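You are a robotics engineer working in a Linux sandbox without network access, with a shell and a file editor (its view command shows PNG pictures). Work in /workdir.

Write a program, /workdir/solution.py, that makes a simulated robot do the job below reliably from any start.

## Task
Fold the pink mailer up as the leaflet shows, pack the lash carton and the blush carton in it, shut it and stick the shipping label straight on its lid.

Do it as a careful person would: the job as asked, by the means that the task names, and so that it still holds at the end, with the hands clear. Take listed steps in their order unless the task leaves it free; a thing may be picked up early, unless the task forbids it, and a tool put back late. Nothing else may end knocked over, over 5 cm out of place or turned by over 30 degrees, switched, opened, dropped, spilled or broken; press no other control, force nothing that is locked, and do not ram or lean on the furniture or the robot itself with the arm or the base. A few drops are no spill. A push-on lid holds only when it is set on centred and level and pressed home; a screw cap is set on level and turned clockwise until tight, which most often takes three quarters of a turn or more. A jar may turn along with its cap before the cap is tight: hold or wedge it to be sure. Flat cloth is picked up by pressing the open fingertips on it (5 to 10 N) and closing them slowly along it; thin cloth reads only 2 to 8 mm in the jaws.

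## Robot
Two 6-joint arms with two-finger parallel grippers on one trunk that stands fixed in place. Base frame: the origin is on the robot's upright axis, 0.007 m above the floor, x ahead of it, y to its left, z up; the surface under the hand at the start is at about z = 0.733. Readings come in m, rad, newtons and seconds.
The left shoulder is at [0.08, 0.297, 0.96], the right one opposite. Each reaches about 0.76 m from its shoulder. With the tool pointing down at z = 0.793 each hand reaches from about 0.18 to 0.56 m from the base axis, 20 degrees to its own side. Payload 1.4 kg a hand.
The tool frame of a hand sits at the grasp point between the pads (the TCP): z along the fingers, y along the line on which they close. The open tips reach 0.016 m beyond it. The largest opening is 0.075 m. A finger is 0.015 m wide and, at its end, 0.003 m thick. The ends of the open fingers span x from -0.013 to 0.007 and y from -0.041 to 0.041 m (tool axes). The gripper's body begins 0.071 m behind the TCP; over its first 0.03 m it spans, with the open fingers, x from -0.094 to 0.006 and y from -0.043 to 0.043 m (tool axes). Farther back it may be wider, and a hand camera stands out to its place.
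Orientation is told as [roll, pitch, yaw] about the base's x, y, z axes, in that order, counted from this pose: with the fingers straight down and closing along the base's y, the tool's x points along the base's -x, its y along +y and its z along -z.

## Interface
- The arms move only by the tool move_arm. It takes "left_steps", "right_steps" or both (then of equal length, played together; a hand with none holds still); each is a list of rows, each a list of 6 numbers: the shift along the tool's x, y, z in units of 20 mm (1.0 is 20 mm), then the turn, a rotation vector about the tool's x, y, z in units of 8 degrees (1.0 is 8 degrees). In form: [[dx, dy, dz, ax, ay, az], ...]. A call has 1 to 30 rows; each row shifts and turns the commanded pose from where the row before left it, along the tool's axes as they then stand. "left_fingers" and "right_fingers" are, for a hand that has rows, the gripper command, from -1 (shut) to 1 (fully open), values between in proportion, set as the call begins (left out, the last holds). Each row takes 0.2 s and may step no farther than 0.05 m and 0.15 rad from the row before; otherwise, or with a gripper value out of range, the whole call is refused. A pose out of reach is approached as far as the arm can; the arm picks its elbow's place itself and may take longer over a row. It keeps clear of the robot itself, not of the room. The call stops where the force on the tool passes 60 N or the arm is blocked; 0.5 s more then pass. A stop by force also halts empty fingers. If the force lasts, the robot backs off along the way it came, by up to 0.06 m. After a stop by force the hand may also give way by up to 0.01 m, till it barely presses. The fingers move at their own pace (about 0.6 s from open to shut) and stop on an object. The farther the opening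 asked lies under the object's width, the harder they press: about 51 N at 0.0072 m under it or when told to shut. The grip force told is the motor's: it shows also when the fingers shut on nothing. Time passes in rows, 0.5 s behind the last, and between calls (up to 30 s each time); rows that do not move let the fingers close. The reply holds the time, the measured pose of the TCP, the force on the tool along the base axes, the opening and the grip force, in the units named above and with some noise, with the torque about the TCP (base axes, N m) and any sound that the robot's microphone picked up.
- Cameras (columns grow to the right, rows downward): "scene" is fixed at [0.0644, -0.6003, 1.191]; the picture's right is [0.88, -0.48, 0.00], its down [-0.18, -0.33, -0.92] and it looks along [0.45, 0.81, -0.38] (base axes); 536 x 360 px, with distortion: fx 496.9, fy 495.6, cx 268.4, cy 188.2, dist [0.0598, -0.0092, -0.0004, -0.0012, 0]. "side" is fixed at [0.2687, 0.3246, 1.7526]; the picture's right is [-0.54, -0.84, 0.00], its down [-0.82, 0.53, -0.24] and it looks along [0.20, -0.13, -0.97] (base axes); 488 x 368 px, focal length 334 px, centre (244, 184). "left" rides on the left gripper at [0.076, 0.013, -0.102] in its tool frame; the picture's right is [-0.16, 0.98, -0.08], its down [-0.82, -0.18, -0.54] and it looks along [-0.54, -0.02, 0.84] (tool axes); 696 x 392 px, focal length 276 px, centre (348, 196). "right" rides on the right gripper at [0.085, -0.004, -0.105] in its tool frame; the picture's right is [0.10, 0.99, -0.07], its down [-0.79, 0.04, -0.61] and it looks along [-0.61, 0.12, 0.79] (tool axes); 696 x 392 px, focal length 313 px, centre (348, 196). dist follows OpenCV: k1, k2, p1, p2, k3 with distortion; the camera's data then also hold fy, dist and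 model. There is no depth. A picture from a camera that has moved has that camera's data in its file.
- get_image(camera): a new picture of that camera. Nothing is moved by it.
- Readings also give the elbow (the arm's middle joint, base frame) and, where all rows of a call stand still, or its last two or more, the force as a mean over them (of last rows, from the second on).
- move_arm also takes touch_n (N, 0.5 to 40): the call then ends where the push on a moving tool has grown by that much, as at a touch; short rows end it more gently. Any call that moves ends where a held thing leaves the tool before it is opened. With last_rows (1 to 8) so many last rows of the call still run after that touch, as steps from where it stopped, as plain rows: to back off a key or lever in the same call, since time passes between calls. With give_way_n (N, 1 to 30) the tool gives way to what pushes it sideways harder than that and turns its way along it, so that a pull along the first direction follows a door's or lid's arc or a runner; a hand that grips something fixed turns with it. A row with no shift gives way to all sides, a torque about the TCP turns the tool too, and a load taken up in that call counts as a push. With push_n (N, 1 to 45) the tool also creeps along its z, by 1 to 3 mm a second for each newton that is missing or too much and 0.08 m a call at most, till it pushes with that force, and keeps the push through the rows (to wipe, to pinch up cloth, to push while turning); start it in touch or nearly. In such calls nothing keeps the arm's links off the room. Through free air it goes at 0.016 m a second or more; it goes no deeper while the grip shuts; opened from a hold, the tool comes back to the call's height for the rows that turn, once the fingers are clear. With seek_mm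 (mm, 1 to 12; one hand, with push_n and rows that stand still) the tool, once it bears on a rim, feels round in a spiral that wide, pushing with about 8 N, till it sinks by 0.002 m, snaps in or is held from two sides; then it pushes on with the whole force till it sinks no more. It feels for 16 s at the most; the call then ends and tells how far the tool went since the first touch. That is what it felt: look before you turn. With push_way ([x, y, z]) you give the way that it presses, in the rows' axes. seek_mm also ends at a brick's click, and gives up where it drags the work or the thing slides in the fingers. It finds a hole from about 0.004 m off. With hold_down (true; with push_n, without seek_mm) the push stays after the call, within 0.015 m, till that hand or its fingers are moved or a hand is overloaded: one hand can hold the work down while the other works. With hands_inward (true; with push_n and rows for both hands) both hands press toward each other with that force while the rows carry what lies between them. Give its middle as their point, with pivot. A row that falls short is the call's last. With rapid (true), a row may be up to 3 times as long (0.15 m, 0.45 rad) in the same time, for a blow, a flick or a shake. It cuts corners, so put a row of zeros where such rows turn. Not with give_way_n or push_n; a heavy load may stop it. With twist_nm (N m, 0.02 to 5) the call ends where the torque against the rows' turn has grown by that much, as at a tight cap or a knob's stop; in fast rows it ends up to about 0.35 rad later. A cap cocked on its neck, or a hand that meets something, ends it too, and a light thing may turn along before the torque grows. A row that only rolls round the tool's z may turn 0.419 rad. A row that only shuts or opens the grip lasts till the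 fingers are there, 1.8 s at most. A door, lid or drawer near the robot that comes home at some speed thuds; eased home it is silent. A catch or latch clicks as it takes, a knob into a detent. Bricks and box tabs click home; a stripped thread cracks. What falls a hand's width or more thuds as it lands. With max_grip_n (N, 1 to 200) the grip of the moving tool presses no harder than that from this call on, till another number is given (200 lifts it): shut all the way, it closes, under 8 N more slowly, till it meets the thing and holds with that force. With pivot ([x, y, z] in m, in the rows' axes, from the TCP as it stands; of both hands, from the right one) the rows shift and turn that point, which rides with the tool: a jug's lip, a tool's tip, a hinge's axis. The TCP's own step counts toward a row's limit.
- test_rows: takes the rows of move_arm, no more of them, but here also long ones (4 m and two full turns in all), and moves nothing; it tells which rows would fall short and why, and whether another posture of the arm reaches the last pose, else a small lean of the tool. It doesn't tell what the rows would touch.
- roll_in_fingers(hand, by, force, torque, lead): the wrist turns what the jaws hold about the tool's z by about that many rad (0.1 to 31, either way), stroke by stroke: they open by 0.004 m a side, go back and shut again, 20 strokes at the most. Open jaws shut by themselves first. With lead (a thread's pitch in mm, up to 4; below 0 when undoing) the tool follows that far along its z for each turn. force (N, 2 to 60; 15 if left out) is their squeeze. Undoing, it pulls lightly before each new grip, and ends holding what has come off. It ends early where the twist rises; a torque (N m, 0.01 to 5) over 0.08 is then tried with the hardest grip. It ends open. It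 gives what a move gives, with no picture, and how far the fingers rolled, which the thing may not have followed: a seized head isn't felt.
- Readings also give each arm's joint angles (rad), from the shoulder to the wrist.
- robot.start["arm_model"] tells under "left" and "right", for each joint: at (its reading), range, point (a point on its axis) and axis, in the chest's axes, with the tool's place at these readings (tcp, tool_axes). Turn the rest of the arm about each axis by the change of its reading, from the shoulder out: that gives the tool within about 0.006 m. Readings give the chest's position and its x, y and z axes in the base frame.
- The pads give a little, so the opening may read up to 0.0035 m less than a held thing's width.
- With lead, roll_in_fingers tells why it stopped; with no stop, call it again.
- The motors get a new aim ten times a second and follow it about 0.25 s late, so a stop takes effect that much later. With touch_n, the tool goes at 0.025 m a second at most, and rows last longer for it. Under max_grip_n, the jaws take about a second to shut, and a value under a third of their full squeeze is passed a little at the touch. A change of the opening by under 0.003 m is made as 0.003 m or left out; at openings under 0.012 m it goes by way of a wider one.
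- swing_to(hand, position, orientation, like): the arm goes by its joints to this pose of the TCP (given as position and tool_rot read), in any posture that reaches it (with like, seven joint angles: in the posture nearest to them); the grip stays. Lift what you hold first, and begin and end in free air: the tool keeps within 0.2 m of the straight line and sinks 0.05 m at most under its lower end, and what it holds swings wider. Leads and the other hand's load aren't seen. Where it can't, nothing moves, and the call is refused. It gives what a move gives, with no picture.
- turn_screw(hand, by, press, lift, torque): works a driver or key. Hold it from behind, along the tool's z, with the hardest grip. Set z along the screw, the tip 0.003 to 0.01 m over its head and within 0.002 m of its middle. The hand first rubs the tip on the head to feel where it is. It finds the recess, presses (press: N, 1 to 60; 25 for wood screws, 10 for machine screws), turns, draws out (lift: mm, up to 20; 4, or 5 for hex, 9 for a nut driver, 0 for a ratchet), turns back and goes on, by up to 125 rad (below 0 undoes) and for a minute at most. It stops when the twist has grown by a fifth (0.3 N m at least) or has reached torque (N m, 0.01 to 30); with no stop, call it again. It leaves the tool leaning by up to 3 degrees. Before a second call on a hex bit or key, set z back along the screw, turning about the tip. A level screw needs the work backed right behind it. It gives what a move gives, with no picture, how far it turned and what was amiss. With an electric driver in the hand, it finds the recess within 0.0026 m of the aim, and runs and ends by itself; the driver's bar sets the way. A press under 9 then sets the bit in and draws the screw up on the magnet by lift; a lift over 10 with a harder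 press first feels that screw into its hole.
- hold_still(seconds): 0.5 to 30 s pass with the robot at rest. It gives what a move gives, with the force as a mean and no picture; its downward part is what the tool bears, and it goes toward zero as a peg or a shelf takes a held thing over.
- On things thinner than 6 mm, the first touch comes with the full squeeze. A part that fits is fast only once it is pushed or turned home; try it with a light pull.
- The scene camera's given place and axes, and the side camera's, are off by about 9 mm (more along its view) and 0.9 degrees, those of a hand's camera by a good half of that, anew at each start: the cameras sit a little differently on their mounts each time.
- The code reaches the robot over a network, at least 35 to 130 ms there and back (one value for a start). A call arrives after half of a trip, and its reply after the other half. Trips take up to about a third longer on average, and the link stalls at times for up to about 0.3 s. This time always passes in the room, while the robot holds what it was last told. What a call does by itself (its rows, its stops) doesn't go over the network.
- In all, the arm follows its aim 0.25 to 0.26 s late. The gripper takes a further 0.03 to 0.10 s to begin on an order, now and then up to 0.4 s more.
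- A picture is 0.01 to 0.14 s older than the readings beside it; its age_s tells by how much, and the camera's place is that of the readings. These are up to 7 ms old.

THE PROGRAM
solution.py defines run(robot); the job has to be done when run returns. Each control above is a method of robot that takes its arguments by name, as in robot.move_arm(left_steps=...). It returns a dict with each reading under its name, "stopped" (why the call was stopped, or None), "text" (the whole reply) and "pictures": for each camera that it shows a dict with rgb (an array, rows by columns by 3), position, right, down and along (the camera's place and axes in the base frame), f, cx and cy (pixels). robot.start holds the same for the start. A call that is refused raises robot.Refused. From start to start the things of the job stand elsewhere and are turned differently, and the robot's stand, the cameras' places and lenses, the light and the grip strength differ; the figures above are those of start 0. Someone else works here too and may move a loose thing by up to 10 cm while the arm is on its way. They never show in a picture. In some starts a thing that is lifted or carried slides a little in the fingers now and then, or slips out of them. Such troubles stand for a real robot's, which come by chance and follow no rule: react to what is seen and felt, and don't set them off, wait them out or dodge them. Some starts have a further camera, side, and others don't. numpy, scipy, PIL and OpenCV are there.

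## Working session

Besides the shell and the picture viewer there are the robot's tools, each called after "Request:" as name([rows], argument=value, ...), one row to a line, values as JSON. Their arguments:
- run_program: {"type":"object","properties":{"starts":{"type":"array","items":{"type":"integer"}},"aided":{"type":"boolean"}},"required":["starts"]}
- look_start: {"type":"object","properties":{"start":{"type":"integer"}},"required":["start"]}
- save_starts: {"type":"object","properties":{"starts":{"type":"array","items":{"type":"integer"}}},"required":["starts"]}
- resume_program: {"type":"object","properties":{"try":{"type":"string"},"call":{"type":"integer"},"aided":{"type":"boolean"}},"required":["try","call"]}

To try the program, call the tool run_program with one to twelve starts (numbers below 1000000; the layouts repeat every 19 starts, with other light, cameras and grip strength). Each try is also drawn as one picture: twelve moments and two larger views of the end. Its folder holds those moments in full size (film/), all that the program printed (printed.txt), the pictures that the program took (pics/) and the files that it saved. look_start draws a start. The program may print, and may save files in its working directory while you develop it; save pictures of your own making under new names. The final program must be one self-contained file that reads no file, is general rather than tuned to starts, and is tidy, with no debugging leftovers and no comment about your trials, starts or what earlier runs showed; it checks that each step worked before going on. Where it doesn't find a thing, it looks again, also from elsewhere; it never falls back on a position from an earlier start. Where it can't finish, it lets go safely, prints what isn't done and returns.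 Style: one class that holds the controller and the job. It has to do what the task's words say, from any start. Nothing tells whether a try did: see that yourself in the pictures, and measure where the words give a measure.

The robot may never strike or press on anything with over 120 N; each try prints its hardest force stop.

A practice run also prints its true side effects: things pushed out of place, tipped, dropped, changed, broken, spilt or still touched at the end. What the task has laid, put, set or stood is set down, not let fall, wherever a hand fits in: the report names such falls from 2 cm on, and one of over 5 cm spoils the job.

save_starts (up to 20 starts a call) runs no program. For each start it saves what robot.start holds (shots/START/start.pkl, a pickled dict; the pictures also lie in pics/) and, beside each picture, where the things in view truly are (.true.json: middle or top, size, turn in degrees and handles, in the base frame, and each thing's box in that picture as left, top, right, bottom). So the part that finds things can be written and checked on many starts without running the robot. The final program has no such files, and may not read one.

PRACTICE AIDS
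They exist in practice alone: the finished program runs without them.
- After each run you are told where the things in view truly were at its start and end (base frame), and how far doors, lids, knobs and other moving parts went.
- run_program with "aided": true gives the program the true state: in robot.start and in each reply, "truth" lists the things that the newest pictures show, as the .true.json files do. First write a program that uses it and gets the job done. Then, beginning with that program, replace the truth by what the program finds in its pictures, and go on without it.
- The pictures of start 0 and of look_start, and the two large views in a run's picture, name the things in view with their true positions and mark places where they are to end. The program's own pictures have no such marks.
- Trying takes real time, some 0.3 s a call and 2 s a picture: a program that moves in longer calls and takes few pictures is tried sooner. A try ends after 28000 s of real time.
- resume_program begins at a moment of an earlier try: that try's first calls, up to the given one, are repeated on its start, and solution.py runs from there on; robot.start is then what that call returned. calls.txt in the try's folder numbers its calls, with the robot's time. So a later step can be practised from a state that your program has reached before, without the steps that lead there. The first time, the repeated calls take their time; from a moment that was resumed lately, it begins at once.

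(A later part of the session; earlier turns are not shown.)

```bash
cd /workdir && cat rep.py && cat opt.py
```

```text
"""my own rough physics model of arms + blank.  python3 rep.py [state-to-load] [key=value ...]"""
import sys,pickle,numpy as np,mujoco,cv2,importlib.util,traceback,json,glob,time,os
from scipy.spatial import ConvexHull
sp=importlib.util.spec_from_file_location('S',os.environ.get('SOL','/workdir/solution.py')); S=importlib.util.module_from_spec(sp); sp.loader.exec_module(S)
D=S.DEG; v=lambda a:' '.join('%.6g'%x for x in np.ravel(a))
def prism(c,z0,z1): c=np.array(c,float); return np.r_[np.c_[c,np.full(len(c),z0)],np.c_[c,np.full(len(c),z1)]]
def box(x0,x1,y0,y1,z0,z1): return prism([(x0,y0),(x1,y0),(x1,y1),(x0,y1)],z0,z1)
def rod(a,b,r,r2=None):
    a,b=np.array(a,float),np.array(b,float); R=S.aimed(b-a,(.3,.5,.8)); t=np.arange(8)*np.pi/4; c=np.c_[np.cos(t),np.sin(t)]@R[:,:2].T
    return np.r_[a+r*c,b+(r2 or r)*c]
SEC=[(16,-6,2),(-1,-14,5),(-21,-34,10.5),(-38,-58,18),(-56,-60,26)]
def finger(s): return [np.array([(x,s*y,z) for z,xb,t in SEC[i:i+2] for x in(xb,6.5) for y in(1,t)]) for i in range(4)]+[box(-95,-58,s*.5,s*12,-56,-42),np.array([(x,s*y,z) for z,xb,t in((15.5,-5.5,1.6),(-21,-20,7)) for x in(xb,6) for y in(0,t)])]
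ARM={6:[('slider',box(-94,6,-43,43,-80,-57)),('wrist',rod((-44,0,-80),(-44,0,-195),31)),('cam',box(76,108,-16,16,-131,-99)),('stalk',rod((-14,0,-108),(78,0,-113),6))],
     3:[('j5',rod((25,0,-74),(95,0,-74),33)),('j4',rod((0,-35,0),(0,35,0),31))],2:[('fore',rod((0,0,40),(225,0,60),42,33))],1:[('upper',rod((0,0,0),(0,0,264),35))]}
def parts(name):
    c=S.PANELS[name][3]
    if name=='floor':
        P=[box(-89,89,-56.5,56.5,0,2.7)]
        for s in(-1,1): P+=[box(s*94,s*98.2,-56.5,56.5,0,2.7)]
        return P
    P=[prism(c,0,2.7)]
    if 'inner' in name: s=np.sign(c[0][0]); P+=[box(s*229,s*232.6,y*19,y*39,0,2.7) for y in(-1,1)]
    return P
def layout(n):
    T={}
    for f in glob.glob(f'/workdir/shots/{n}/pics/*.true.json'):
        d=json.load(open(f))
        for t in (d if isinstance(d,list) else d['things']): T[t['name']]=t
    l=T['shipping label']; y=(l['yaw']+90)*D
    T['label feeder']=dict(centre=np.array(l['centre'])+[.04*np.cos(y),.04*np.sin(y),-.0375],size=[.12,.118,.075],yaw=l['yaw'])
    return T
def draw(polys,eye,at,size=(520,400),f=700):
    """polys: (vertices, colour, simplices)"""
    R=S.aimed(np.array(at,float)-eye,np.cross(np.array(at,float)-eye,(1e-3,0,1))); W,H=size; im=np.full((H,W,3),225,np.uint8); Z=np.zeros((H,W),np.float32); I=np.zeros((H,W),np.int16)
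    for k,(V,col) in enumerate(polys):
        L=(V-eye)@R; hull=ConvexHull(L)
        if L[:,2].min()<20: continue
        P=L[:,:2]/L[:,2:]*f+[W/2,H/2]
        for tri,e in zip(hull.simplices,hull.equations):
            if e[3]<=1e-6: continue
            p=P[tri]; x0,y0=np.maximum(p.min(0).astype(int)-1,0); x1,y1=np.minimum(p.max(0).astype(int)+2,[W,H])
            if x1<=x0 or y1<=y0: continue
            m=np.zeros((y1-y0,x1-x0),np.uint8); cv2.fillConvexPoly(m,np.int32((p-[x0,y0])*16),1,shift=4)
            yy,xx=np.ogrid[y0:y1,x0:x1]; z=np.minimum(-(e[0]*(xx-W/2)/f+e[1]*(yy-H/2)/f+e[2])/e[3],1/L[tri,2].min()); m=(m>0)&(z>Z[y0:y1,x0:x1])
            Z[y0:y1,x0:x1][m]=z[m]; I[y0:y1,x0:x1][m]=k+1; im[y0:y1,x0:x1][m]=np.array(col)*(.65+.35*(e[:3]@[-.4,-.6,-.69]))
    e=(I!=np.roll(I,1,0))|(I!=np.roll(I,1,1)); im[e]=im[e]*.55
    return im
def colour(n): return (200,130,90) if n.startswith('L.') else (90,170,110) if n.startswith('R.') else (120,120,120) if 'feeder' in n else (40,140,250) if 'carton' in n else (120,200,250) if 'ear' in n or 'wing' in n else (190,160,250)
VIEWS=dict(f=(0,-650,420),l=(-700,-60,260),r=(700,-60,260),b=(60,750,300),t=(0,-30,850),bl=(-450,450,450),fl=(-420,-480,400),F=(0,-750,60),L=(-750,0,60),R=(750,0,60),B=(0,750,60))
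def views(polys,B,which,zoom=1,at=(0,20,60)): return np.hstack([draw(polys,S.carry(B,VIEWS[w]),S.carry(B,at),(440,360),750*zoom) for w in which.split()])
class Rep:
    class Refused(Exception): pass
    def __init__(s,n=9,mu=.9,muf=.5,jf=1.5,mut=.32,muc=.45,crease=1.,seed=0,err=0.,x=None,y=None,yaw=None,**k):
        T=s.T=layout(int(n)); m=T['pink mailer']; s.z=z=m['foot_top_z'][0]; meshes=[]; s.verts=[]; s.rng=np.random.default_rng(int(seed))
        if x is not None: m['centre']=[x/1e3,y/1e3,0]; m['yaw']=yaw
        if k.get('clear'):
            for i,nm in enumerate(('lash carton','blush carton','label feeder')): T[nm]['centre']=[1.2,i*.3,T[nm]['centre'][2]]
        def g(name,V,cls,extra=''):
            meshes.append(f'<mesh name="m{len(meshes)}" vertex="{v(np.array(V)/1e3)}"/>'); s.verts.append((f'{name}#{len(meshes)}',np.array(V,float)))
            if name[1]=='.': extra='contype="2" conaffinity="5"' if name[0]=='L' else 'contype="4" conaffinity="3"'
            return f'<geom name="{name}#{len(meshes)}" type="mesh" mesh="m{len(meshes)-1}" class="{cls}" {extra}/>'
        def panel(name,origin):
            par,way,cr,c=S.PANELS[name]; h=np.array([way[0]*cr,way[1]*cr,1.35]) if par else np.zeros(3)
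            head=f'<body name="{name}" pos="{v((h-origin)/1e3)}"><joint name="{name}" axis="{way[1]} {-way[0]} 0" range="-0.6 2.443" damping="0.004" armature="2e-5" frictionloss="0.004" solreflimit="0.004 1"/>' if par else f'<body name="floor" pos="{v(m["centre"][:2])} {z}" euler="0 0 {m["yaw"]*D}"><freejoint/>'
            return head+''.join(g(name,P-h,'card') for P in parts(name))+''.join(panel(k,h) for k in S.PANELS if S.PANELS[k][0]==name)+'</body>'
        W=panel('floor',0); act=''; eq=''
        for h,sg in S.SIDE.items():
            H=h[0].upper()+'.'; p=np.array([60,300*sg,960.])
            for i in range(6):
                W+=f'<body pos="{v(p/1e3)}" gravcomp="1"><inertial pos="{v(S.LINKS[i]/2e3)}" mass="{[.2,1.4,1,.45,.4,.7][i]}" diaginertia=".001 .001 .001"/><joint name="{h}{i}" axis="{v(np.eye(3)[S.AXES[i]])}" armature="{[.03,.002][i>2]}" damping="{[6,6,5,1.5,.7,.5][i]}" frictionloss="{jf*[.35,.35,.35,.08,.04,.04][i]}"/>'+''.join(g(H+a,V,'arm') for a,V in ARM.get(i,[])); p=S.LINKS[i]
                act+=f'<position joint="{h}{i}" kp="{S.STIFFNESS[i]/1e3/(1+S.GIVE[i])}"/>'
            W+=f'<body name="{h}" pos="{v(p/1e3)}" xyaxes="-1 0 0 0 1 0">'+''.join(g(H+a,V,'arm') for a,V in ARM[6])
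            for q in(-1,1):
                W+=f'<body name="{h}f{q}" gravcomp="1"><inertial pos="0 0 -.03" mass=".07" diaginertia="3e-5 3e-5 3e-5"/><joint name="{h}f{q}" type="slide" axis="0 {q} 0" range="0 .0375" damping="300" armature="1" solreflimit="0.004 1"/>'+''.join(g(H+['tip','fing','fin','fin','fin','pad'][i],V,['arm','pad'][i==5]) for i,V in enumerate(finger(q)))+'</body>'
                act+=f'<position joint="{h}f{q}" kp="14000" forcerange="-51 51"/>'
            eq+=f'<equality><joint joint1="{h}f1" joint2="{h}f-1" solref="0.004 1"/></equality><contact><exclude body1="{h}f1" body2="{h}f-1"/></contact>'
            W+='</body>'*7; eq+='<equality>'+''.join(f'<weld name="{h}>{k}" body1="{h}" body2="{k}" active="false" solref="0.004 1" solimp="0.995 0.999 0.001" torquescale="0.05"/>' for k in S.PANELS)+'</equality>'
        for nm in('lash carton','blush carton','label feeder'):
            t=T[nm]; a=np.array(t['size'])*500
            W+=f'<body name="{nm}" pos="{v(t["centre"])}" euler="0 0 {t["yaw"]*D}">'+('<freejoint/>' if 'carton' in nm else '')+g(nm,box(-a[0],a[0],-a[1],a[1],-a[2],a[2]),'card','density="400"')+'</body>'
        X=f'''<mujoco><compiler angle="radian"/><option timestep="0.002" integrator="implicitfast" cone="elliptic" impratio="10" iterations="60" tolerance="1e-9"><flag multiccd="enable"/></option><default><geom solref="0.004 1" solimp="0.98 0.998 0.0005"/>
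        <default class="card"><geom density="170" friction="{muc}"/></default><default class="arm"><geom mass="0" friction="{muf}" priority="2"/></default><default class="pad"><geom mass="0" friction="{mu} 0.03 0.01" condim="4" priority="3"/></default></default>
        <asset>{"".join(meshes)}</asset><worldbody><geom name="table#" type="plane" size="2 2 1" pos="0 0 {z}" friction="{mut}" priority="1"/>{W}</worldbody><actuator>{act}</actuator>{eq}</mujoco>'''
        s.m=m=mujoco.MjModel.from_xml_string(X); s.d=d=mujoco.MjData(m); s.names=[k for k in S.PANELS if k!='floor']
        s.j=np.array([m.joint(k).id for k in s.names]); s.q=m.jnt_qposadr[s.j]; s.peak=np.full(len(s.j),13*D); s.relax=np.zeros(len(s.j)); s.rest=np.zeros(len(s.j))
        s.My=crease*np.array([{'front':190,'back':190,'lid':174,'tuck':164,'ear':58,'outer':114,'top':107,'inner':107,'wing':100}[k.split()[-1]] for k in s.names])*.00172
        s.aim={h:S.pose((300,200*sg,z*1e3+200),S.DOWN) for h,sg in S.SIDE.items()}; s.grip={h:75. for h in S.SIDE}; s.cmd={}
        s.qa={h:m.joint(h+'0').qposadr[0] for h in S.SIDE}; s.touch={}; s.film=[]
        for i,h in enumerate(S.SIDE):
            s.cmd[h]=S.arm_joints(h,s.aim[h])[0]; d.qpos[s.qa[h]:][:8]=d.ctrl[8*i:8*i+8]=np.r_[s.cmd[h],.0375,.0375]
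        s.gn=[m.geom(i).name.split('#')[0] for i in range(m.ngeom)]; s.play(.2); s.start=s.reply(); s.start['time']=0
        s.start['pictures']=pickle.load(open(f'/workdir/shots/{int(n)}/start.pkl','rb'))['pictures']
    KEYS=('peak','relax','rest','aim','grip','cmd')
    def state(s): return pickle.dumps((s.d.qpos,s.d.ctrl,s.d.time,s.m.actuator_forcerange,s.m.eq_data,s.d.eq_active,[getattr(s,k) for k in s.KEYS]))
    def load(s,b):
        s.d.qpos[:],s.d.ctrl[:],s.d.time,s.m.actuator_forcerange[:],s.m.eq_data[:],s.d.eq_active[:],r=pickle.loads(b); s.__dict__.update(zip(s.KEYS,r)); s.play(.02)
    def play(s,t,to=None):
        m,d=s.m,s.d; n=int(round(t/.02)); a=dict(s.cmd); f=np.zeros(6)
        for k in range(n):
            for i,h in enumerate(S.SIDE):
                if to and h in to: s.cmd[h]=a[h]+(to[h]-a[h])*(k+1)/n
                d.ctrl[8*i:8*i+6]+=(s.cmd[h]-d.ctrl[8*i:8*i+6])*.2; d.ctrl[8*i+6:8*i+8]+=np.clip((s.grip[h] if s.grip[h]>.01 else -5)/2e3-d.ctrl[8*i+6],-.00125,.00125)
            q=d.qpos[s.q]; s.peak=np.maximum(s.peak,q); s.relax+=(q>s.peak-.1)*(q>1)*(1-s.relax)*.02/4
            s.rest=(s.peak-13*D)*(.5+.09*s.relax); m.dof_frictionloss[m.jnt_dofadr[s.j]]=.085*s.My; m.dof_solimp[m.jnt_dofadr[s.j],:2]=.999; m.dof_solref[m.jnt_dofadr[s.j],0]=.004; m.qpos_spring[s.q]=s.rest; m.jnt_stiffness[s.j]=s.My*(.92-.25*(1-np.exp(-(s.peak-13*D)/.5)))/(s.peak-(s.peak-13*D)*.5)
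            for h in S.SIDE:
                a1,a2=s.names.index(h+' top'),s.names.index(h+' inner'); H=h[0].upper()
                if q[a1]+q[a2]>172*D and min(q[:2])>83.5*D and max([0]+[v for k_,v in s.touch.items() if k_.startswith((H+'.fin',H+'.tip')) and k_.endswith((h+' inner',h+' top'))])>13: s.relax[a1]=s.relax[a2]=9
                if s.relax[a1]>2: m.qpos_spring[s.q[[a1,a2]]]=90*D; m.jnt_stiffness[s.j[[a1,a2]]]=3; s.relax[[a1,a2]]=9
            mujoco.mj_step(m,d,10)
            if k%5==4 or k==0:
                pads={}
                for i in range(d.ncon):
                    a1,b1=sorted(s.gn[x] for x in d.contact.geom[i])
                    if a1[1]=='.':
                        mujoco.mj_contactForce(m,d,i,f); key=a1+'>'+b1; h='left' if a1[0]=='L' else 'right'
                        if a1[2:]=='pad' and b1 in S.PANELS and f[0]>1: pads.setdefault((h,b1),set()).add(max(d.contact.geom[i]))
                        if not(b1 in S.PANELS and d.eq_active[m.equality(f'{h}>{b1}').id]): s.touch[key]=max(s.touch.get(key,0),f[0])
                for h in S.SIDE:
                    for p in S.PANELS:
                        e=m.equality(f'{h}>{p}').id
                        if s.grip[h]>.01: d.eq_active[e]=0
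                        elif len(pads.get((h,p),()))==2 and not d.eq_active[e] and d.actuator_force[8*(h=='right')+6]<-24 and d.qpos[s.qa[h]+6]<.0016:
                            G=S.invert(s.frame(h))@s.frame(p); m.eq_data[e,:10]=np.r_[0,0,0,G[:3,3]/1e3,np.roll(S.Rotation.from_matrix(G[:3,:3]).as_quat(),1)]; d.eq_active[e]=1
    def frame(s,name): b=s.d.body(name); return S.pose(b.xpos*1e3,b.xmat.reshape(3,3))
    def reply(s,text=''):
        d=s.d; r=dict(stopped=None,text=text,time=round(d.time,1),pictures={})
        for i,h in enumerate(S.SIDE):
            q=d.qpos[s.qa[h]:][:8].copy(); q[:6]+=(d.ctrl[8*i:8*i+6]-q[:6])*S.GIVE/(1+S.GIVE); F=S.arm_frames(h,q[:6]); r[h+'_position']=F[6][:3,3]/1e3; r[h+'_tool_rot']=S.Rotation.from_matrix(F[6][:3,:3]@S.DOWN).as_euler('xyz')
            J=np.c_[S.joint_torques(F,F[6][:3,3],np.eye(3))/1e3,[f[:3,a] for f,a in zip(F,S.AXES)]]; w=-np.linalg.lstsq(J,d.actuator_force[8*i:8*i+6],rcond=1e-2)[0]
            r[h+'_wrist_force']=w[:3]; r[h+'_torque']=w[3:]; r[h+'_gripper_width']=max(0,q[6]+q[7]); r[h+'_finger_force']=-d.actuator_force[8*i+6]
        def thing(n,F,p=(0,0,0)): return dict(name=n,centre=S.carry(F,p)/1e3,yaw=S.yaw_of(F)/D,tilt=round(np.arccos(min(1,F[2,2]))/D),size=s.T[n]['size'])
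        r['truth']=[thing('pink mailer',s.frame('floor'),(0,0,1.35))]+[thing(n,s.frame(n)) for n in('lash carton','blush carton','label feeder')]+[s.T['shipping label']]+[dict(name=S.TRUE_NAME[k],now=a/D) for k,a in zip(s.names,d.qpos[s.q])]
        return r
    def move_arm(s,max_grip_n=None,**k):
        hs=[h for h in S.SIDE if h+'_steps' in k]
        for h in hs:
            if h+'_fingers' in k: s.grip[h]=(k[h+'_fingers']+1)*37.5
            if max_grip_n: i=8*(h=='right')+6; s.m.actuator_forcerange[i:i+2,0]=-min(25,max_grip_n); s.m.dof_damping[s.m.jnt_dofadr[s.m.actuator_trnid[i:i+2,0]]]=min(300,20*max_grip_n)
        for rows in zip(*[k[h+'_steps'] for h in hs]):
            for h,row in zip(hs,rows): s.aim[h]=s.aim[h]@S.nudge(np.array(row)*([20]*3+[8*D]*3))
            to={h:S.arm_joints(h,s.aim[h])[0] for h in hs}
            for h in hs:
                if S.body_gap(S.arm_frames(h,to[h]))<0: s.touch[h+' GUARD']=99
            g=S.ball_gap(*[S.arm_balls(S.arm_frames(h,to.get(h,s.cmd[h]))) for h in S.SIDE])
            if g<12: s.touch['GHOST']=max(s.touch.get('GHOST',0),12-g)
            s.play(.2,to)
        s.play(.5); return s.reply(s.sound())
    def sound(s):
        a=dict(zip(s.names,s.d.qpos[s.q]/D)); now={h for h in S.SIDE if a[h+' top']>79 and a[h+' top']+a[h+' inner']>176}; new=now-getattr(s,'home',now); s.home=now
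        return 'heard: click, click' if new else ''
    def hold_still(s,seconds): s.play(seconds); return s.reply()
    def get_image(s,camera): return dict(text="",truth=s.reply()["truth"],pictures={camera:s.start['pictures'][camera]})
    def snap(s,which='bl',zoom=1,at=(0,20,60),tag=''):
        P=[(S.carry(s.frame(int(s.m.geom(n).bodyid[0])),V),colour(n)) for n,V in s.verts if 'upper' not in n]; F=s.frame('floor')
        for w in which.split():
            im=views(P,S.level_pose(*F[:3,3],S.yaw_of(F)),w,zoom,at); cv2.putText(im,f'{s.d.time:.0f}s {w} {tag}',(4,16),0,.5,(0,0,0)); s.film.append(im)
def sheet(F,name,cols=3):
    F=F+[F[0]*0]*(-len(F)%cols if len(F)>cols else 0); cv2.imwrite(name,np.vstack([np.hstack(F[i:i+cols]) for i in range(0,len(F),cols)]))
def trial(tag=None,**o):
    rep=Rep(**o); R=S.Rec(rep); j=S.MailerJob(R); R.job=j; R.rep=rep; R.opt=o
    if tag: b,d=pickle.load(open(f'/workdir/st/{tag}.pkl','rb')); rep.load(b); j.__dict__.update(d); R.upd(rep.reply())
    else: j.box=S.true_box(R.T); j.table=j.box[2,3]; j.gauge=np.eye(4); tag='cal'
    if o.get('err'):
        for h in S.SIDE: j.errors[h][9:12]=rep.rng.normal(0,o['err'],3)
    try: S.experiment(j,tag)
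    except Exception: print(' <'.join(f'{f.name}:{f.lineno}' for f in traceback.extract_tb(sys.exc_info()[2])[:0:-1]),repr(sys.exc_info()[1]))
    return rep,j
if __name__=='__main__':
    o={a.split('=')[0]:float(a.split('=')[1]) for a in sys.argv[1:] if '=' in a}; t=time.time()
    rep,j=trial(*[a for a in sys.argv[1:] if '=' not in a],**o); print('took %.0f s'%(time.time()-t))
    if rep.film: sheet(rep.film,'/workdir/v/rep.png')
"""clearance-based design of hand orientations (dev only)"""
import os; os.environ['SOL']='/workdir/lib.py'
from lib import *
import rep
from scipy.spatial import cKDTree,ConvexHull
def cloud(V,step=9):
    P=[]
    for t in ConvexHull(V).simplices:
        a,b,c=V[t]; n=int(max(np.linalg.norm(b-a),np.linalg.norm(c-a),np.linalg.norm(c-b))/step)+1
        P+=[a+(b-a)*i/n+(c-a)*k/n for i in range(n+1) for k in range(n+1-i)]
    P=np.r_[V,P]; return P[np.unique((P/step*1.2).round(),axis=0,return_index=True)[1]]
PARTS=[(f,n,cloud(V,9 if f==6 else 16)) for f in (6,3,2) for n,V in rep.ARM[f]]
FING={s:np.concatenate([cloud(V,7) for V in rep.finger(s)[:5]]) for s in(-1,1)}
NAMES=np.array(sum([[n]*len(P) for f,n,P in PARTS],[])+['finger']*(len(FING[1])+len(FING[-1])))
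TIPS=np.r_[np.zeros(sum(len(p[2]) for p in PARTS),bool),FING[-1][:,2]>-4,FING[1][:,2]>-4]
def points(h,tool,w=0):
    q,m=arm_joints(h,tool); F=arm_frames(h,q)
    return np.concatenate([carry(F[f],P) for f,n,P in PARTS]+[carry(F[6],FING[s]+[0,s*w/2,0]) for s in(-1,1)]),F,m
def J(B):
    j=MailerJob.__new__(MailerJob); j.box=B; j.table=B[2,3]; return j
def BX(x,y,d): return level_pose(x,y,740,(d-90)*DEG)
def pgap(P,frame,half):
    b=np.abs(carry(invert(frame),P))-half; d=np.linalg.norm(np.maximum(b,0),axis=1)+np.minimum(b.max(1),0); i=d.argmin(); return d[i],i
RECT={n:(np.min(c[3],0),np.max(c[3],0)) for n,c in PANELS.items()}
def margins(B,spots,angles,touch=None,widths=None,blocks=()):
    """dict name -> margin (mm-ish).  touch: hand -> panels that the whole finger may touch"""
    M={}; P={}; G={}; fr=folded(angles)
    for h,(tip,push) in spots.items():
        push=push[0]; w=(widths or {}).get(h,0); P[h],F,m=points(h,tip@pose(-TIP),w); H=h[0]; M[H+' reach']=m/DEG*2
        q=arm_joints(h,F[6])[0]; Jm=joint_torques(F,tip[:3,3],np.eye(3)); g=q+Jm@push*(1+GIVE)/STIFFNESS
        G[h],FG,mg=points(h,arm_frames(h,g)[6],w); M[H+' greach']=min((g-LOW).min(),(HIGH-g).min(),mg)/DEG*2+6; M[H+' body']=min(body_gap(F),body_gap(FG))*.6
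        if push.any(): M[H+' stiff']=np.linalg.eigvalsh(Jm.T@(Jm/STIFFNESS[:,None]))[0]*25
        Q,N=P[h][~TIPS],NAMES[~TIPS]; i=Q[:,2].argmin(); M[f'{H} {N[i]}>table']=Q[i,2]-B[2,3]+(8 if N[i]=='finger' else 0)
        low=Q[:,2]<B[2,3]+260; Q,N=Q[low],N[low]
        for n,(lo,hi) in RECT.items():
            if abs(fr[n][2,2]-1)<1e-6 and abs(fr[n][2,3])<1: continue
            k=N!='finger' if n in (touch or {}).get(h,()) else slice(None)
            d,i=pgap(Q[k],B@fr[n]@pose((*(lo+hi)/2,1.35)),np.array((*(hi-lo)/2,1.35))); M[f'{H} {N[k][i]}>{n}']=d
        for name,f,half in blocks: d,i=pgap(Q,f,half); M[f'{H} {N[i]}>{name}']=d
    if len(P)==2:
        for tag,X in(('arms',P),('ghost',G)):
            d,k=cKDTree(X['right']).query(X['left'],distance_upper_bound=45); i=d.argmin()
            if np.isfinite(d[i]): M[f'{tag} {NAMES[i]}>{NAMES[k[i]]}']=d[i]-3-.15*(d<7).sum()
    return M
def worst(scenes):
    W={}
    for i,s in enumerate(scenes):
        for k,v in margins(*s).items():
            if v<W.get(k,(99,))[0]: W[k]=(v,i)
    return sorted(W.items(),key=lambda kv:kv[1])
def show(scenes,n=6): print('  '+', '.join(f'{k} {v:.0f}@{i}' for k,(v,i) in worst(scenes)[:n]))
def optimise(make,x0,sd,iters=12,pop=24,seed=0,pen=None,soft=4):
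    rng=np.random.default_rng(seed); x=np.array(x0,float); sd=np.array(sd,float)
    def score(x): v=np.array([v for _,(v,_) in worst(make(x))]); return -soft*np.log(np.exp(-v/soft).sum())-(pen(x) if pen else 0)
    best=(score(x),x)
    for it in range(iters):
        X=x+sd*rng.normal(size=(pop,len(x))); S=np.array([score(p) for p in X]); X,S=np.r_[X,[best[1]]],np.r_[S,best[0]]; o=np.argsort(-S)[:max(3,pop//5)]
        best=(S[o[0]],X[o[0]]); sd=.65*sd+.35*np.sqrt(((X[o]-x)**2).mean(0)); x=X[o].mean(0)
    print(best[1].round().astype(int).tolist(),round(best[0])); show(make(best[1])); return best[1]
```

```bash
cd /workdir && cat t21.py | head -30; cat > t23.py <<'E'
from opt import *
def P(j,wall,lid,dip,rake=0,y=190):
    along=turn(1,0)@slant(90,-dip)
    return j.near('left',(-72,y,CARD/2),along,(0,-1,0),on=folded({"back":wall,"lid":lid})["lid"])
for X,Y,d in ((420,170,-2),(420,170,4),(420,170,10),(400,170,-2),(440,170,-2),(420,130,-2),(420,130,6),(460,150,0)):
    j=J(BX(X,Y,d)); print(X,Y,d)
    for dip in (30,45,60,75,90):
        o=[]
        for wall,lid in ((72,-3),(75,0),(80,0),(88,3)):
            q,m=arm_joints('left',P(j,wall,lid,dip)[0]@pose(-TIP)); k=np.minimum(q-LOW,HIGH-q).argmin(); o.append(f'{m/DEG:4.0f}(J{k+1})')
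        print('  ',dip,*o)
E
python3 t23.py
```

```text
from opt import *
def m(j,*a,**k):
    T=j.on_lid('left',*a,**k)[0]@pose(-TIP); q,m=arm_joints('left',T); i=np.minimum(q-LOW,HIGH-q).argmin()
    return '%3.0f/%d'%(m/DEG,i+1 if np.minimum(q-LOW,HIGH-q).min()<=m else 0)+' G'[int(body_gap(arm_frames('left',q))<0)]
for dip,rake in((30,11),(22,11),(25,22),(18,30)):
 print(dip,rake,'lid 70 80 90 110 125 135 142')
 for X,Y,d in((440,140,0),(440,70,0),(430,0,0)):
  j=J(BX(X,Y,d)); print('  %3d'%Y,' '.join(m(j,a,(0,0,0),-8,0,0,dip,rake) for a in(70,80,90,110,125,135,142)))
420 170 -2
   30  -33(J4)  -30(J4)  -13(J4)    4(J6)
   45  -27(J4)  -24(J4)   -4(J4)   18(J6)
   60  -25(J4)  -21(J4)   -2(J4)   23(J4)
   75  -25(J4)  -20(J4)   -2(J4)   24(J4)
   90  -24(J4)  -21(J4)   -2(J4)   23(J4)
420 170 4
   30  -28(J4)  -10(J4)    1(J4)   13(J6)
   45  -24(J4)   -7(J4)    6(J4)   25(J6)
   60  -23(J4)  -10(J4)    6(J4)   28(J4)
   75  -23(J4)  -19(J4)    3(J4)   27(J4)
   90  -24(J4)  -21(J4)    1(J4)   24(J4)
420 170 10
   30   -8(J4)    5(J4)   14(J4)   23(J6)
   45  -13(J4)    5(J4)   15(J4)   32(J6)
   60  -21(J4)    1(J4)   13(J4)   34(J4)
   75  -22(J4)   -7(J4)    8(J4)   29(J4)
   90  -25(J4)  -11(J4)    4(J4)   25(J4)
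400 170 -2
   30  -33(J4)  -18(J4)   -7(J4)    4(J6)
   45  -28(J4)  -12(J4)    1(J4)   18(J6)
   60  -25(J4)  -10(J4)    4(J4)   26(J4)
   75  -24(J4)  -11(J4)    4(J4)   27(J4)
   90  -25(J4)  -11(J4)    4(J4)   26(J4)
440 170 -2
   30  -32(J4)  -29(J4)  -27(J4)    5(J4)
   45  -32(J4)  -23(J4)  -16(J4)   16(J4)
   60  -34(J4)  -20(J4)  -14(J4)   20(J4)
   75  -36(J4)  -19(J4)  -16(J4)   21(J4)
   90  -35(J4)  -20(J4)  -17(J4)   20(J4)
420 130 -2
   30  -27(J4)  -18(J4)   -2(J4)   14(J6)
   45  -24(J4)  -20(J4)    2(J4)   26(J6)
   60  -23(J4)  -18(J4)    1(J4)   27(J4)
   75  -28(J4)  -19(J4)   -3(J4)   24(J4)
   90  -28(J4)  -20(J4)   -5(J4)   22(J4)
420 130 6
   30   -8(J4)    7(J4)   17(J4)   28(J6)
   45  -19(J4)    4(J4)   16(J4)   35(J6)
   60  -20(J4)   -2(J4)   12(J4)   34(J4)
   75  -21(J4)  -17(J4)    5(J4)   28(J4)
   90  -24(J4)  -20(J4)    1(J4)   24(J4)
460 150 0
   30  -34(J4)  -24(J4)  -21(J4)   11(J4)
   45  -37(J4)  -20(J4)  -16(J4)   19(J4)
   60  -42(J4)  -24(J4)  -15(J4)   20(J4)
   75  -46(J4)  -28(J4)  -15(J4)   18(J4)
   90  -46(J4)  -28(J4)  -16(J4)   16(J4)
```

```bash
cd /workdir && cat t22.py; tail -22 runs/067_start9/out.txt | cut -c1-190
```

```text
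from opt import *
def point(j,keys,angle,wall,gap=4,radius=39,y=83):
    lean,heading,camera=(np.interp(angle,(0,55,95,140),v) for v in zip(*keys)); f=folded({'back':wall,'left back ear':angle})['left back ear']
    return j.near('right',carry(f,(-95-radius,y,-gap)),slant(lean,heading),slant(90,camera))
K=((48,3,-88),(53,50,-90),(41,42,-152),(37,20,-166))
B=BX(420,170,-2); j=J(B)
if __name__=='__main__':
  for wall,lid in((84,2),(78,2),(72,2),(72,-8),(66,-4)):
    print(wall,lid); show([(B,{'right':point(j,K,a,wall)},{'front':83,'back':wall,'lid':lid,'right back ear':a},{'right':('right back ear',)}) for a in(0,20,40,55,70,82,95,118,140)],5)
[55 91.3] back l[-96 76 121] F[ 2 -6 1] w2.2 box[-3 1 2] 3 tilt1 bw=77 lfe=4 llw=8
[56 91.3] seen box[-3 1 2] 3 tilt1 bw=77 lfe=4 llw=8
== state 56 back
[58 92.4] seen box[1 0 0] 3 bw=73 llw=6
[59 93.9] deep l[-72 93 129] F[-1 -7 0] w30.2 box[ 0 -1 0] 3 bw=70 llw=6 BENT{'l': 6}
[63 100.2] hold l[-70 79 133] F[-1 6 10] w2.1 box[-7 5 1] -0 bw=81 fw=82 lfe=4 llw=5 BENT{'l': 6}
[64 100.2] seen box[-7 5 1] -0 bw=81 fw=82 lfe=4 llw=5
== state 64 poseR
[65 103.1] at r[135 85 31] F[ 3 -10 2] w0.0 box[ 0 -0 1] -4 bw=81 llw=5
[66 107.5] 90 r[97 16 34] F[-2 1 -2] w0.0 box[-22 -19 2] -4 tilt2 bw=62 llw=5 l=23 rbe=23 rlw=95
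[67 109.4] 140 r[67 45 36] F[ 7 -9 0] w0.0 box[-20 -21 6] -3 tilt5 bw=59 llw=5 l=30 rbe=23 rlw=169
[68 112.9] off r[127 34 44] F[-1 2 -0] w0.0 box[-21 -24 7] -4 tilt6 bw=58 llw=5 l=32 rbe=17 rlw=88
[70 117.8] at r[134 -75 26] F[ 5 -3 1] w0.0 box[-21 -24 7] -4 tilt6 bw=58 llw=5 l=32 rbe=19 rlw=88
[71 120.5] 90 r[ 80 -30 37] F[ 4 -7 2] w0.0 box[-14 -57 26] -5 tilt27 bw=58 llw=5 l=47 rbe=19 rlw=109
[72 122.1] 140 r[ 60 -55 29] F[ 1 -1 1] w0.0 box[-15 -59 24] -5 tilt24 bw=54 fw=82 llw=5 l=49 rbe=19 rlw=129
[73 123.8] off r[129 -32 38] F[-3 6 -2] w0.0 box[-16 -60 24] -5 tilt24 bw=54 llw=5 l=49 rbe=19 rlw=88
[76 130.2] upright r[ 70 -96 84] F[ 0 1 -2] w0.0 box[-17 -72 17] -5 tilt16 fw=72 llw=5 l=47 rbe=19 rlw=88
[77 130.2] seen box[-17 -72 17] -5 tilt17 fw=72 llw=5 l=47 rbe=19 rlw=88
== state 77 rears
[78 132.6] hold l[-75 46 120] F[ 4 -2 6] w2.1 box[ 2 -42 6] 8 tilt6 bw=59 llw=5 l=32 rbe=19 rlw=87 BENT{'l': 9}
   ! 79 135.1 ["right hand out of reach, approached as far as the arm can: row 9 (row 9: the arm would meet the robot's body; short by 0.006 m and 0.052 rad)"]
send:425 <move:405 <roll_side:778 <<lambda>:914 <experiment:930 RuntimeError('a move fell short (out of reach)')
```

```bash
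cd /workdir && cat > t24.py <<'E'
from opt import *
import sys
A=(0,50,95,140)
def point(j,h,keys,angle,wall,gap=4,radius=39,y=83):
    lean,heading,camera=(np.interp(angle,A,v) for v in zip(*keys)); f=folded({'back':wall,'left back ear':angle})['left back ear']
    return j.near(h,carry(f,(-95-radius,y,-gap)),slant(lean,heading),slant(90,camera))
fe=int(sys.argv[1]); hs=sys.argv[2]
def make(x):
    K=np.reshape(x,(4,3)); S=[]
    for h,B in (('right',BX(420,170,-2)),('left',BX(420,-10,2))):
        if h[0] not in hs: continue
        j=J(B); o=OTHER[h]; hold=j.on_lid_corner(o,88) if h=='right' else j.on_front_wall(o,90,x=-40)
        for a in (0,25,50,65,80,95,118,140):
            sp={h:point(j,h,K,a,88)}
            if a>90: sp[o]=hold
            S.append((B,sp,{'front':86,'back':88,'lid':5,h+' back ear':a,h+' front ear':fe},{h:(h+' back ear',),o:('lid','front','left wing')}))
    return S
import opt
m0=opt.margins
def m1(B,sp,*a):
    h=list(sp)[0][0]; return {k:v for k,v in m0(B,sp,*a).items() if k[:2]==h+' ' or k[1]!=' '}
opt.margins=m1
x0=eval(sys.argv[3]); show(make(np.ravel(x0)))
optimise(make,np.ravel(x0),[8,20,25]*4,iters=22,pop=30)
E
(timeout 500 python3 t24.py 0 rl "((48,20,-100),(45,60,-140),(35,80,-170),(30,80,-170))" > /tmp/a.txt &  timeout 500 python3 t24.py 80 rl "((48,20,-100),(45,60,-140),(35,80,-170),(30,80,-170))" > /tmp/b.txt; wait; cat /tmp/a.txt /tmp/b.txt)
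```

```text
  ghost wrist>finger -6@15, arms wrist>finger -6@15, r slider>right wing -1@1, l slider>left wing -1@9, ghost slider>slider -0@14, arms slider>slider -0@14
[55, 34, -47, 50, 38, -162, 32, 39, -194, 43, 33, -191] 5
  r finger>right wing 12@1, l finger>left wing 12@9, r slider>right front ear 14@3, l slider>left front ear 14@11, r slider>front 16@7, l slider>front 16@15
  ghost wrist>finger -6@15, arms wrist>finger -6@15, r slider>right wing -1@1, l slider>left wing -1@9, ghost slider>slider -0@14, arms slider>slider -0@14
[46, 52, -17, 50, 57, -144, 34, 23, -180, 36, 26, -210] -2
  r finger>right front ear 2@6, l finger>left front ear 2@14, l j5>tuck 9@13, l slider>left wing 10@15, r slider>right wing 10@7, r j5>tuck 11@5
```

```bash
cd /workdir && sed -i 's/^A=(0,50,95,140)/A=eval(sys.argv[4])/; s/for a in (0,25,50,65,80,95,118,140)/for a in (0,10,20,30,40,50,62,78,95,118,140)/' t24.py
(timeout 550 python3 t24.py 0 rl "[55, 34, -47, 50, 38, -162, 32, 39, -194, 43, 33, -191]" "(0,50,95,140)" > /tmp/a.txt &  timeout 550 python3 t24.py 0 rl "[45, 20, -150, 42, 35, -175, 32, 39, -194, 40, 33, -191]" "(0,50,95,140)" > /tmp/b.txt; wait; cat /tmp/a.txt /tmp/b.txt)
```

```text
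  r finger>right wing -1@4, l finger>left wing -1@15, r slider>right wing 8@3, l slider>left wing 8@14, r slider>right front ear 13@7, l slider>left front ear 13@18
[57, 51, -29, 53, 23, -200, 31, 44, -183, 37, 21, -222] -1
  l slider>left wing 5@14, r slider>right wing 5@3, r cam>table 9@3, l cam>table 9@14, l slider>lid 12@21, r slider>lid 12@10
  r slider>right wing -1@3, r finger>right wing -1@0, l finger>left wing -1@11, l slider>left wing -1@14, ghost finger>finger 15@21, arms finger>finger 15@21
[47, 68, -181, 38, 49, -170, 35, 33, -192, 46, 31, -176] 7
  l slider>left wing 14@11, r slider>right wing 14@0, r slider>right front ear 16@9, l slider>left front ear 16@20, r slider>front 17@0, l slider>front 17@11
```

```bash
cd /workdir && python3 - <<'E'
s=open('t24.py').read()
s=s.replace("        for a in (0,10,","        S.append((B,{h:point(j,h,K,0,85,16)},{'front':86,'back':85,'lid':0},{}))\n        for a in (0,10,").replace("0,10,20,30,40,50,62,78","0,15,32,50,72")
open('t24.py','w').write(s)
E
(timeout 550 python3 t24.py 0 rl "[35, 10, -45, 42, 50, -25, 45, 80, -15, 45, 90, -10]" "(0,50,95,140)" > /tmp/a.txt &  timeout 550 python3 t24.py 0 rl "[47, 50, -181, 38, 49, -170, 35, 33, -192, 46, 31, -176]" "(0,50,95,140)" > /tmp/b.txt; wait; cat /tmp/a.txt /tmp/b.txt)
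```

```text
  r reach -23@8, r greach -17@8, arms cam>finger -14@17, ghost cam>finger -14@17, ghost cam>slider -7@16, arms cam>slider -7@16
[46, -9, -80, 44, 56, -35, 47, 82, -97, 53, 88, -85] 2
  l finger>left wing 11@15, r finger>right wing 11@6, l finger>left back ear 11@9, r finger>right back ear 11@0, l cam>table 12@17, r cam>table 12@8
  l finger>left back ear -1@9, r finger>right back ear -1@0, l finger>left wing 4@9, r finger>right wing 4@0, l slider>left wing 14@17, r slider>right wing 14@8
[59, 55, -166, 39, 52, -177, 34, 29, -200, 46, 35, -179] -4
  r finger>right back ear -1@0, l finger>left back ear -1@9, l finger>left wing 10@9, r finger>right wing 10@0, r slider>right front ear 14@1, l slider>left front ear 14@10
```

```bash
cd /workdir && sed -i 's/0,15,32,50,72/0,12,25,37,50,65,80/; s/\[8,20,25\]\*4,iters=22/[5,12,15]*4,iters=18/; s/if h==.right. else j.on_front/if h=="right" or len(sys.argv)>5 else j.on_front/' t24.py
(timeout 570 python3 t24.py 0 rl "[46, -5, -70, 44, 56, -35, 45, 82, -60, 48, 88, -65]" "(0,50,95,140)" > /tmp/a.txt &  timeout 570 python3 t24.py 0 rl "[46, -5, -70, 44, 56, -35, 45, 82, -50, 48, 88, -50]" "(0,50,95,140)" lid > /tmp/b.txt; wait; cat /tmp/a.txt /tmp/b.txt)
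```

```text
  r slider>right front ear -1@8, l slider>left front ear -0@19, l slider>front 7@21, r slider>front 8@10, l finger>left back ear 10@11, r finger>right back ear 10@0
[46, -12, -68, 52, 46, -45, 48, 85, -98, 53, 86, -88] 2
  l slider>left front ear 11@18, l finger>left back ear 11@11, r finger>right back ear 11@0, r slider>right front ear 12@7, l cam>table 12@21, r cam>table 12@10
  r slider>right front ear -1@7, l slider>left front ear -1@18, r slider>front 0@10, l slider>front 1@21, l finger>left back ear 10@11, r finger>right back ear 10@0
[55, -8, -94, 39, 47, -45, 33, 90, -38, 52, 90, -83] -1
  l slider>left front ear 6@20, r slider>right front ear 6@9, l slider>left wing 7@20, r slider>right wing 7@9, l finger>lid 11@21, r finger>lid 11@10
```

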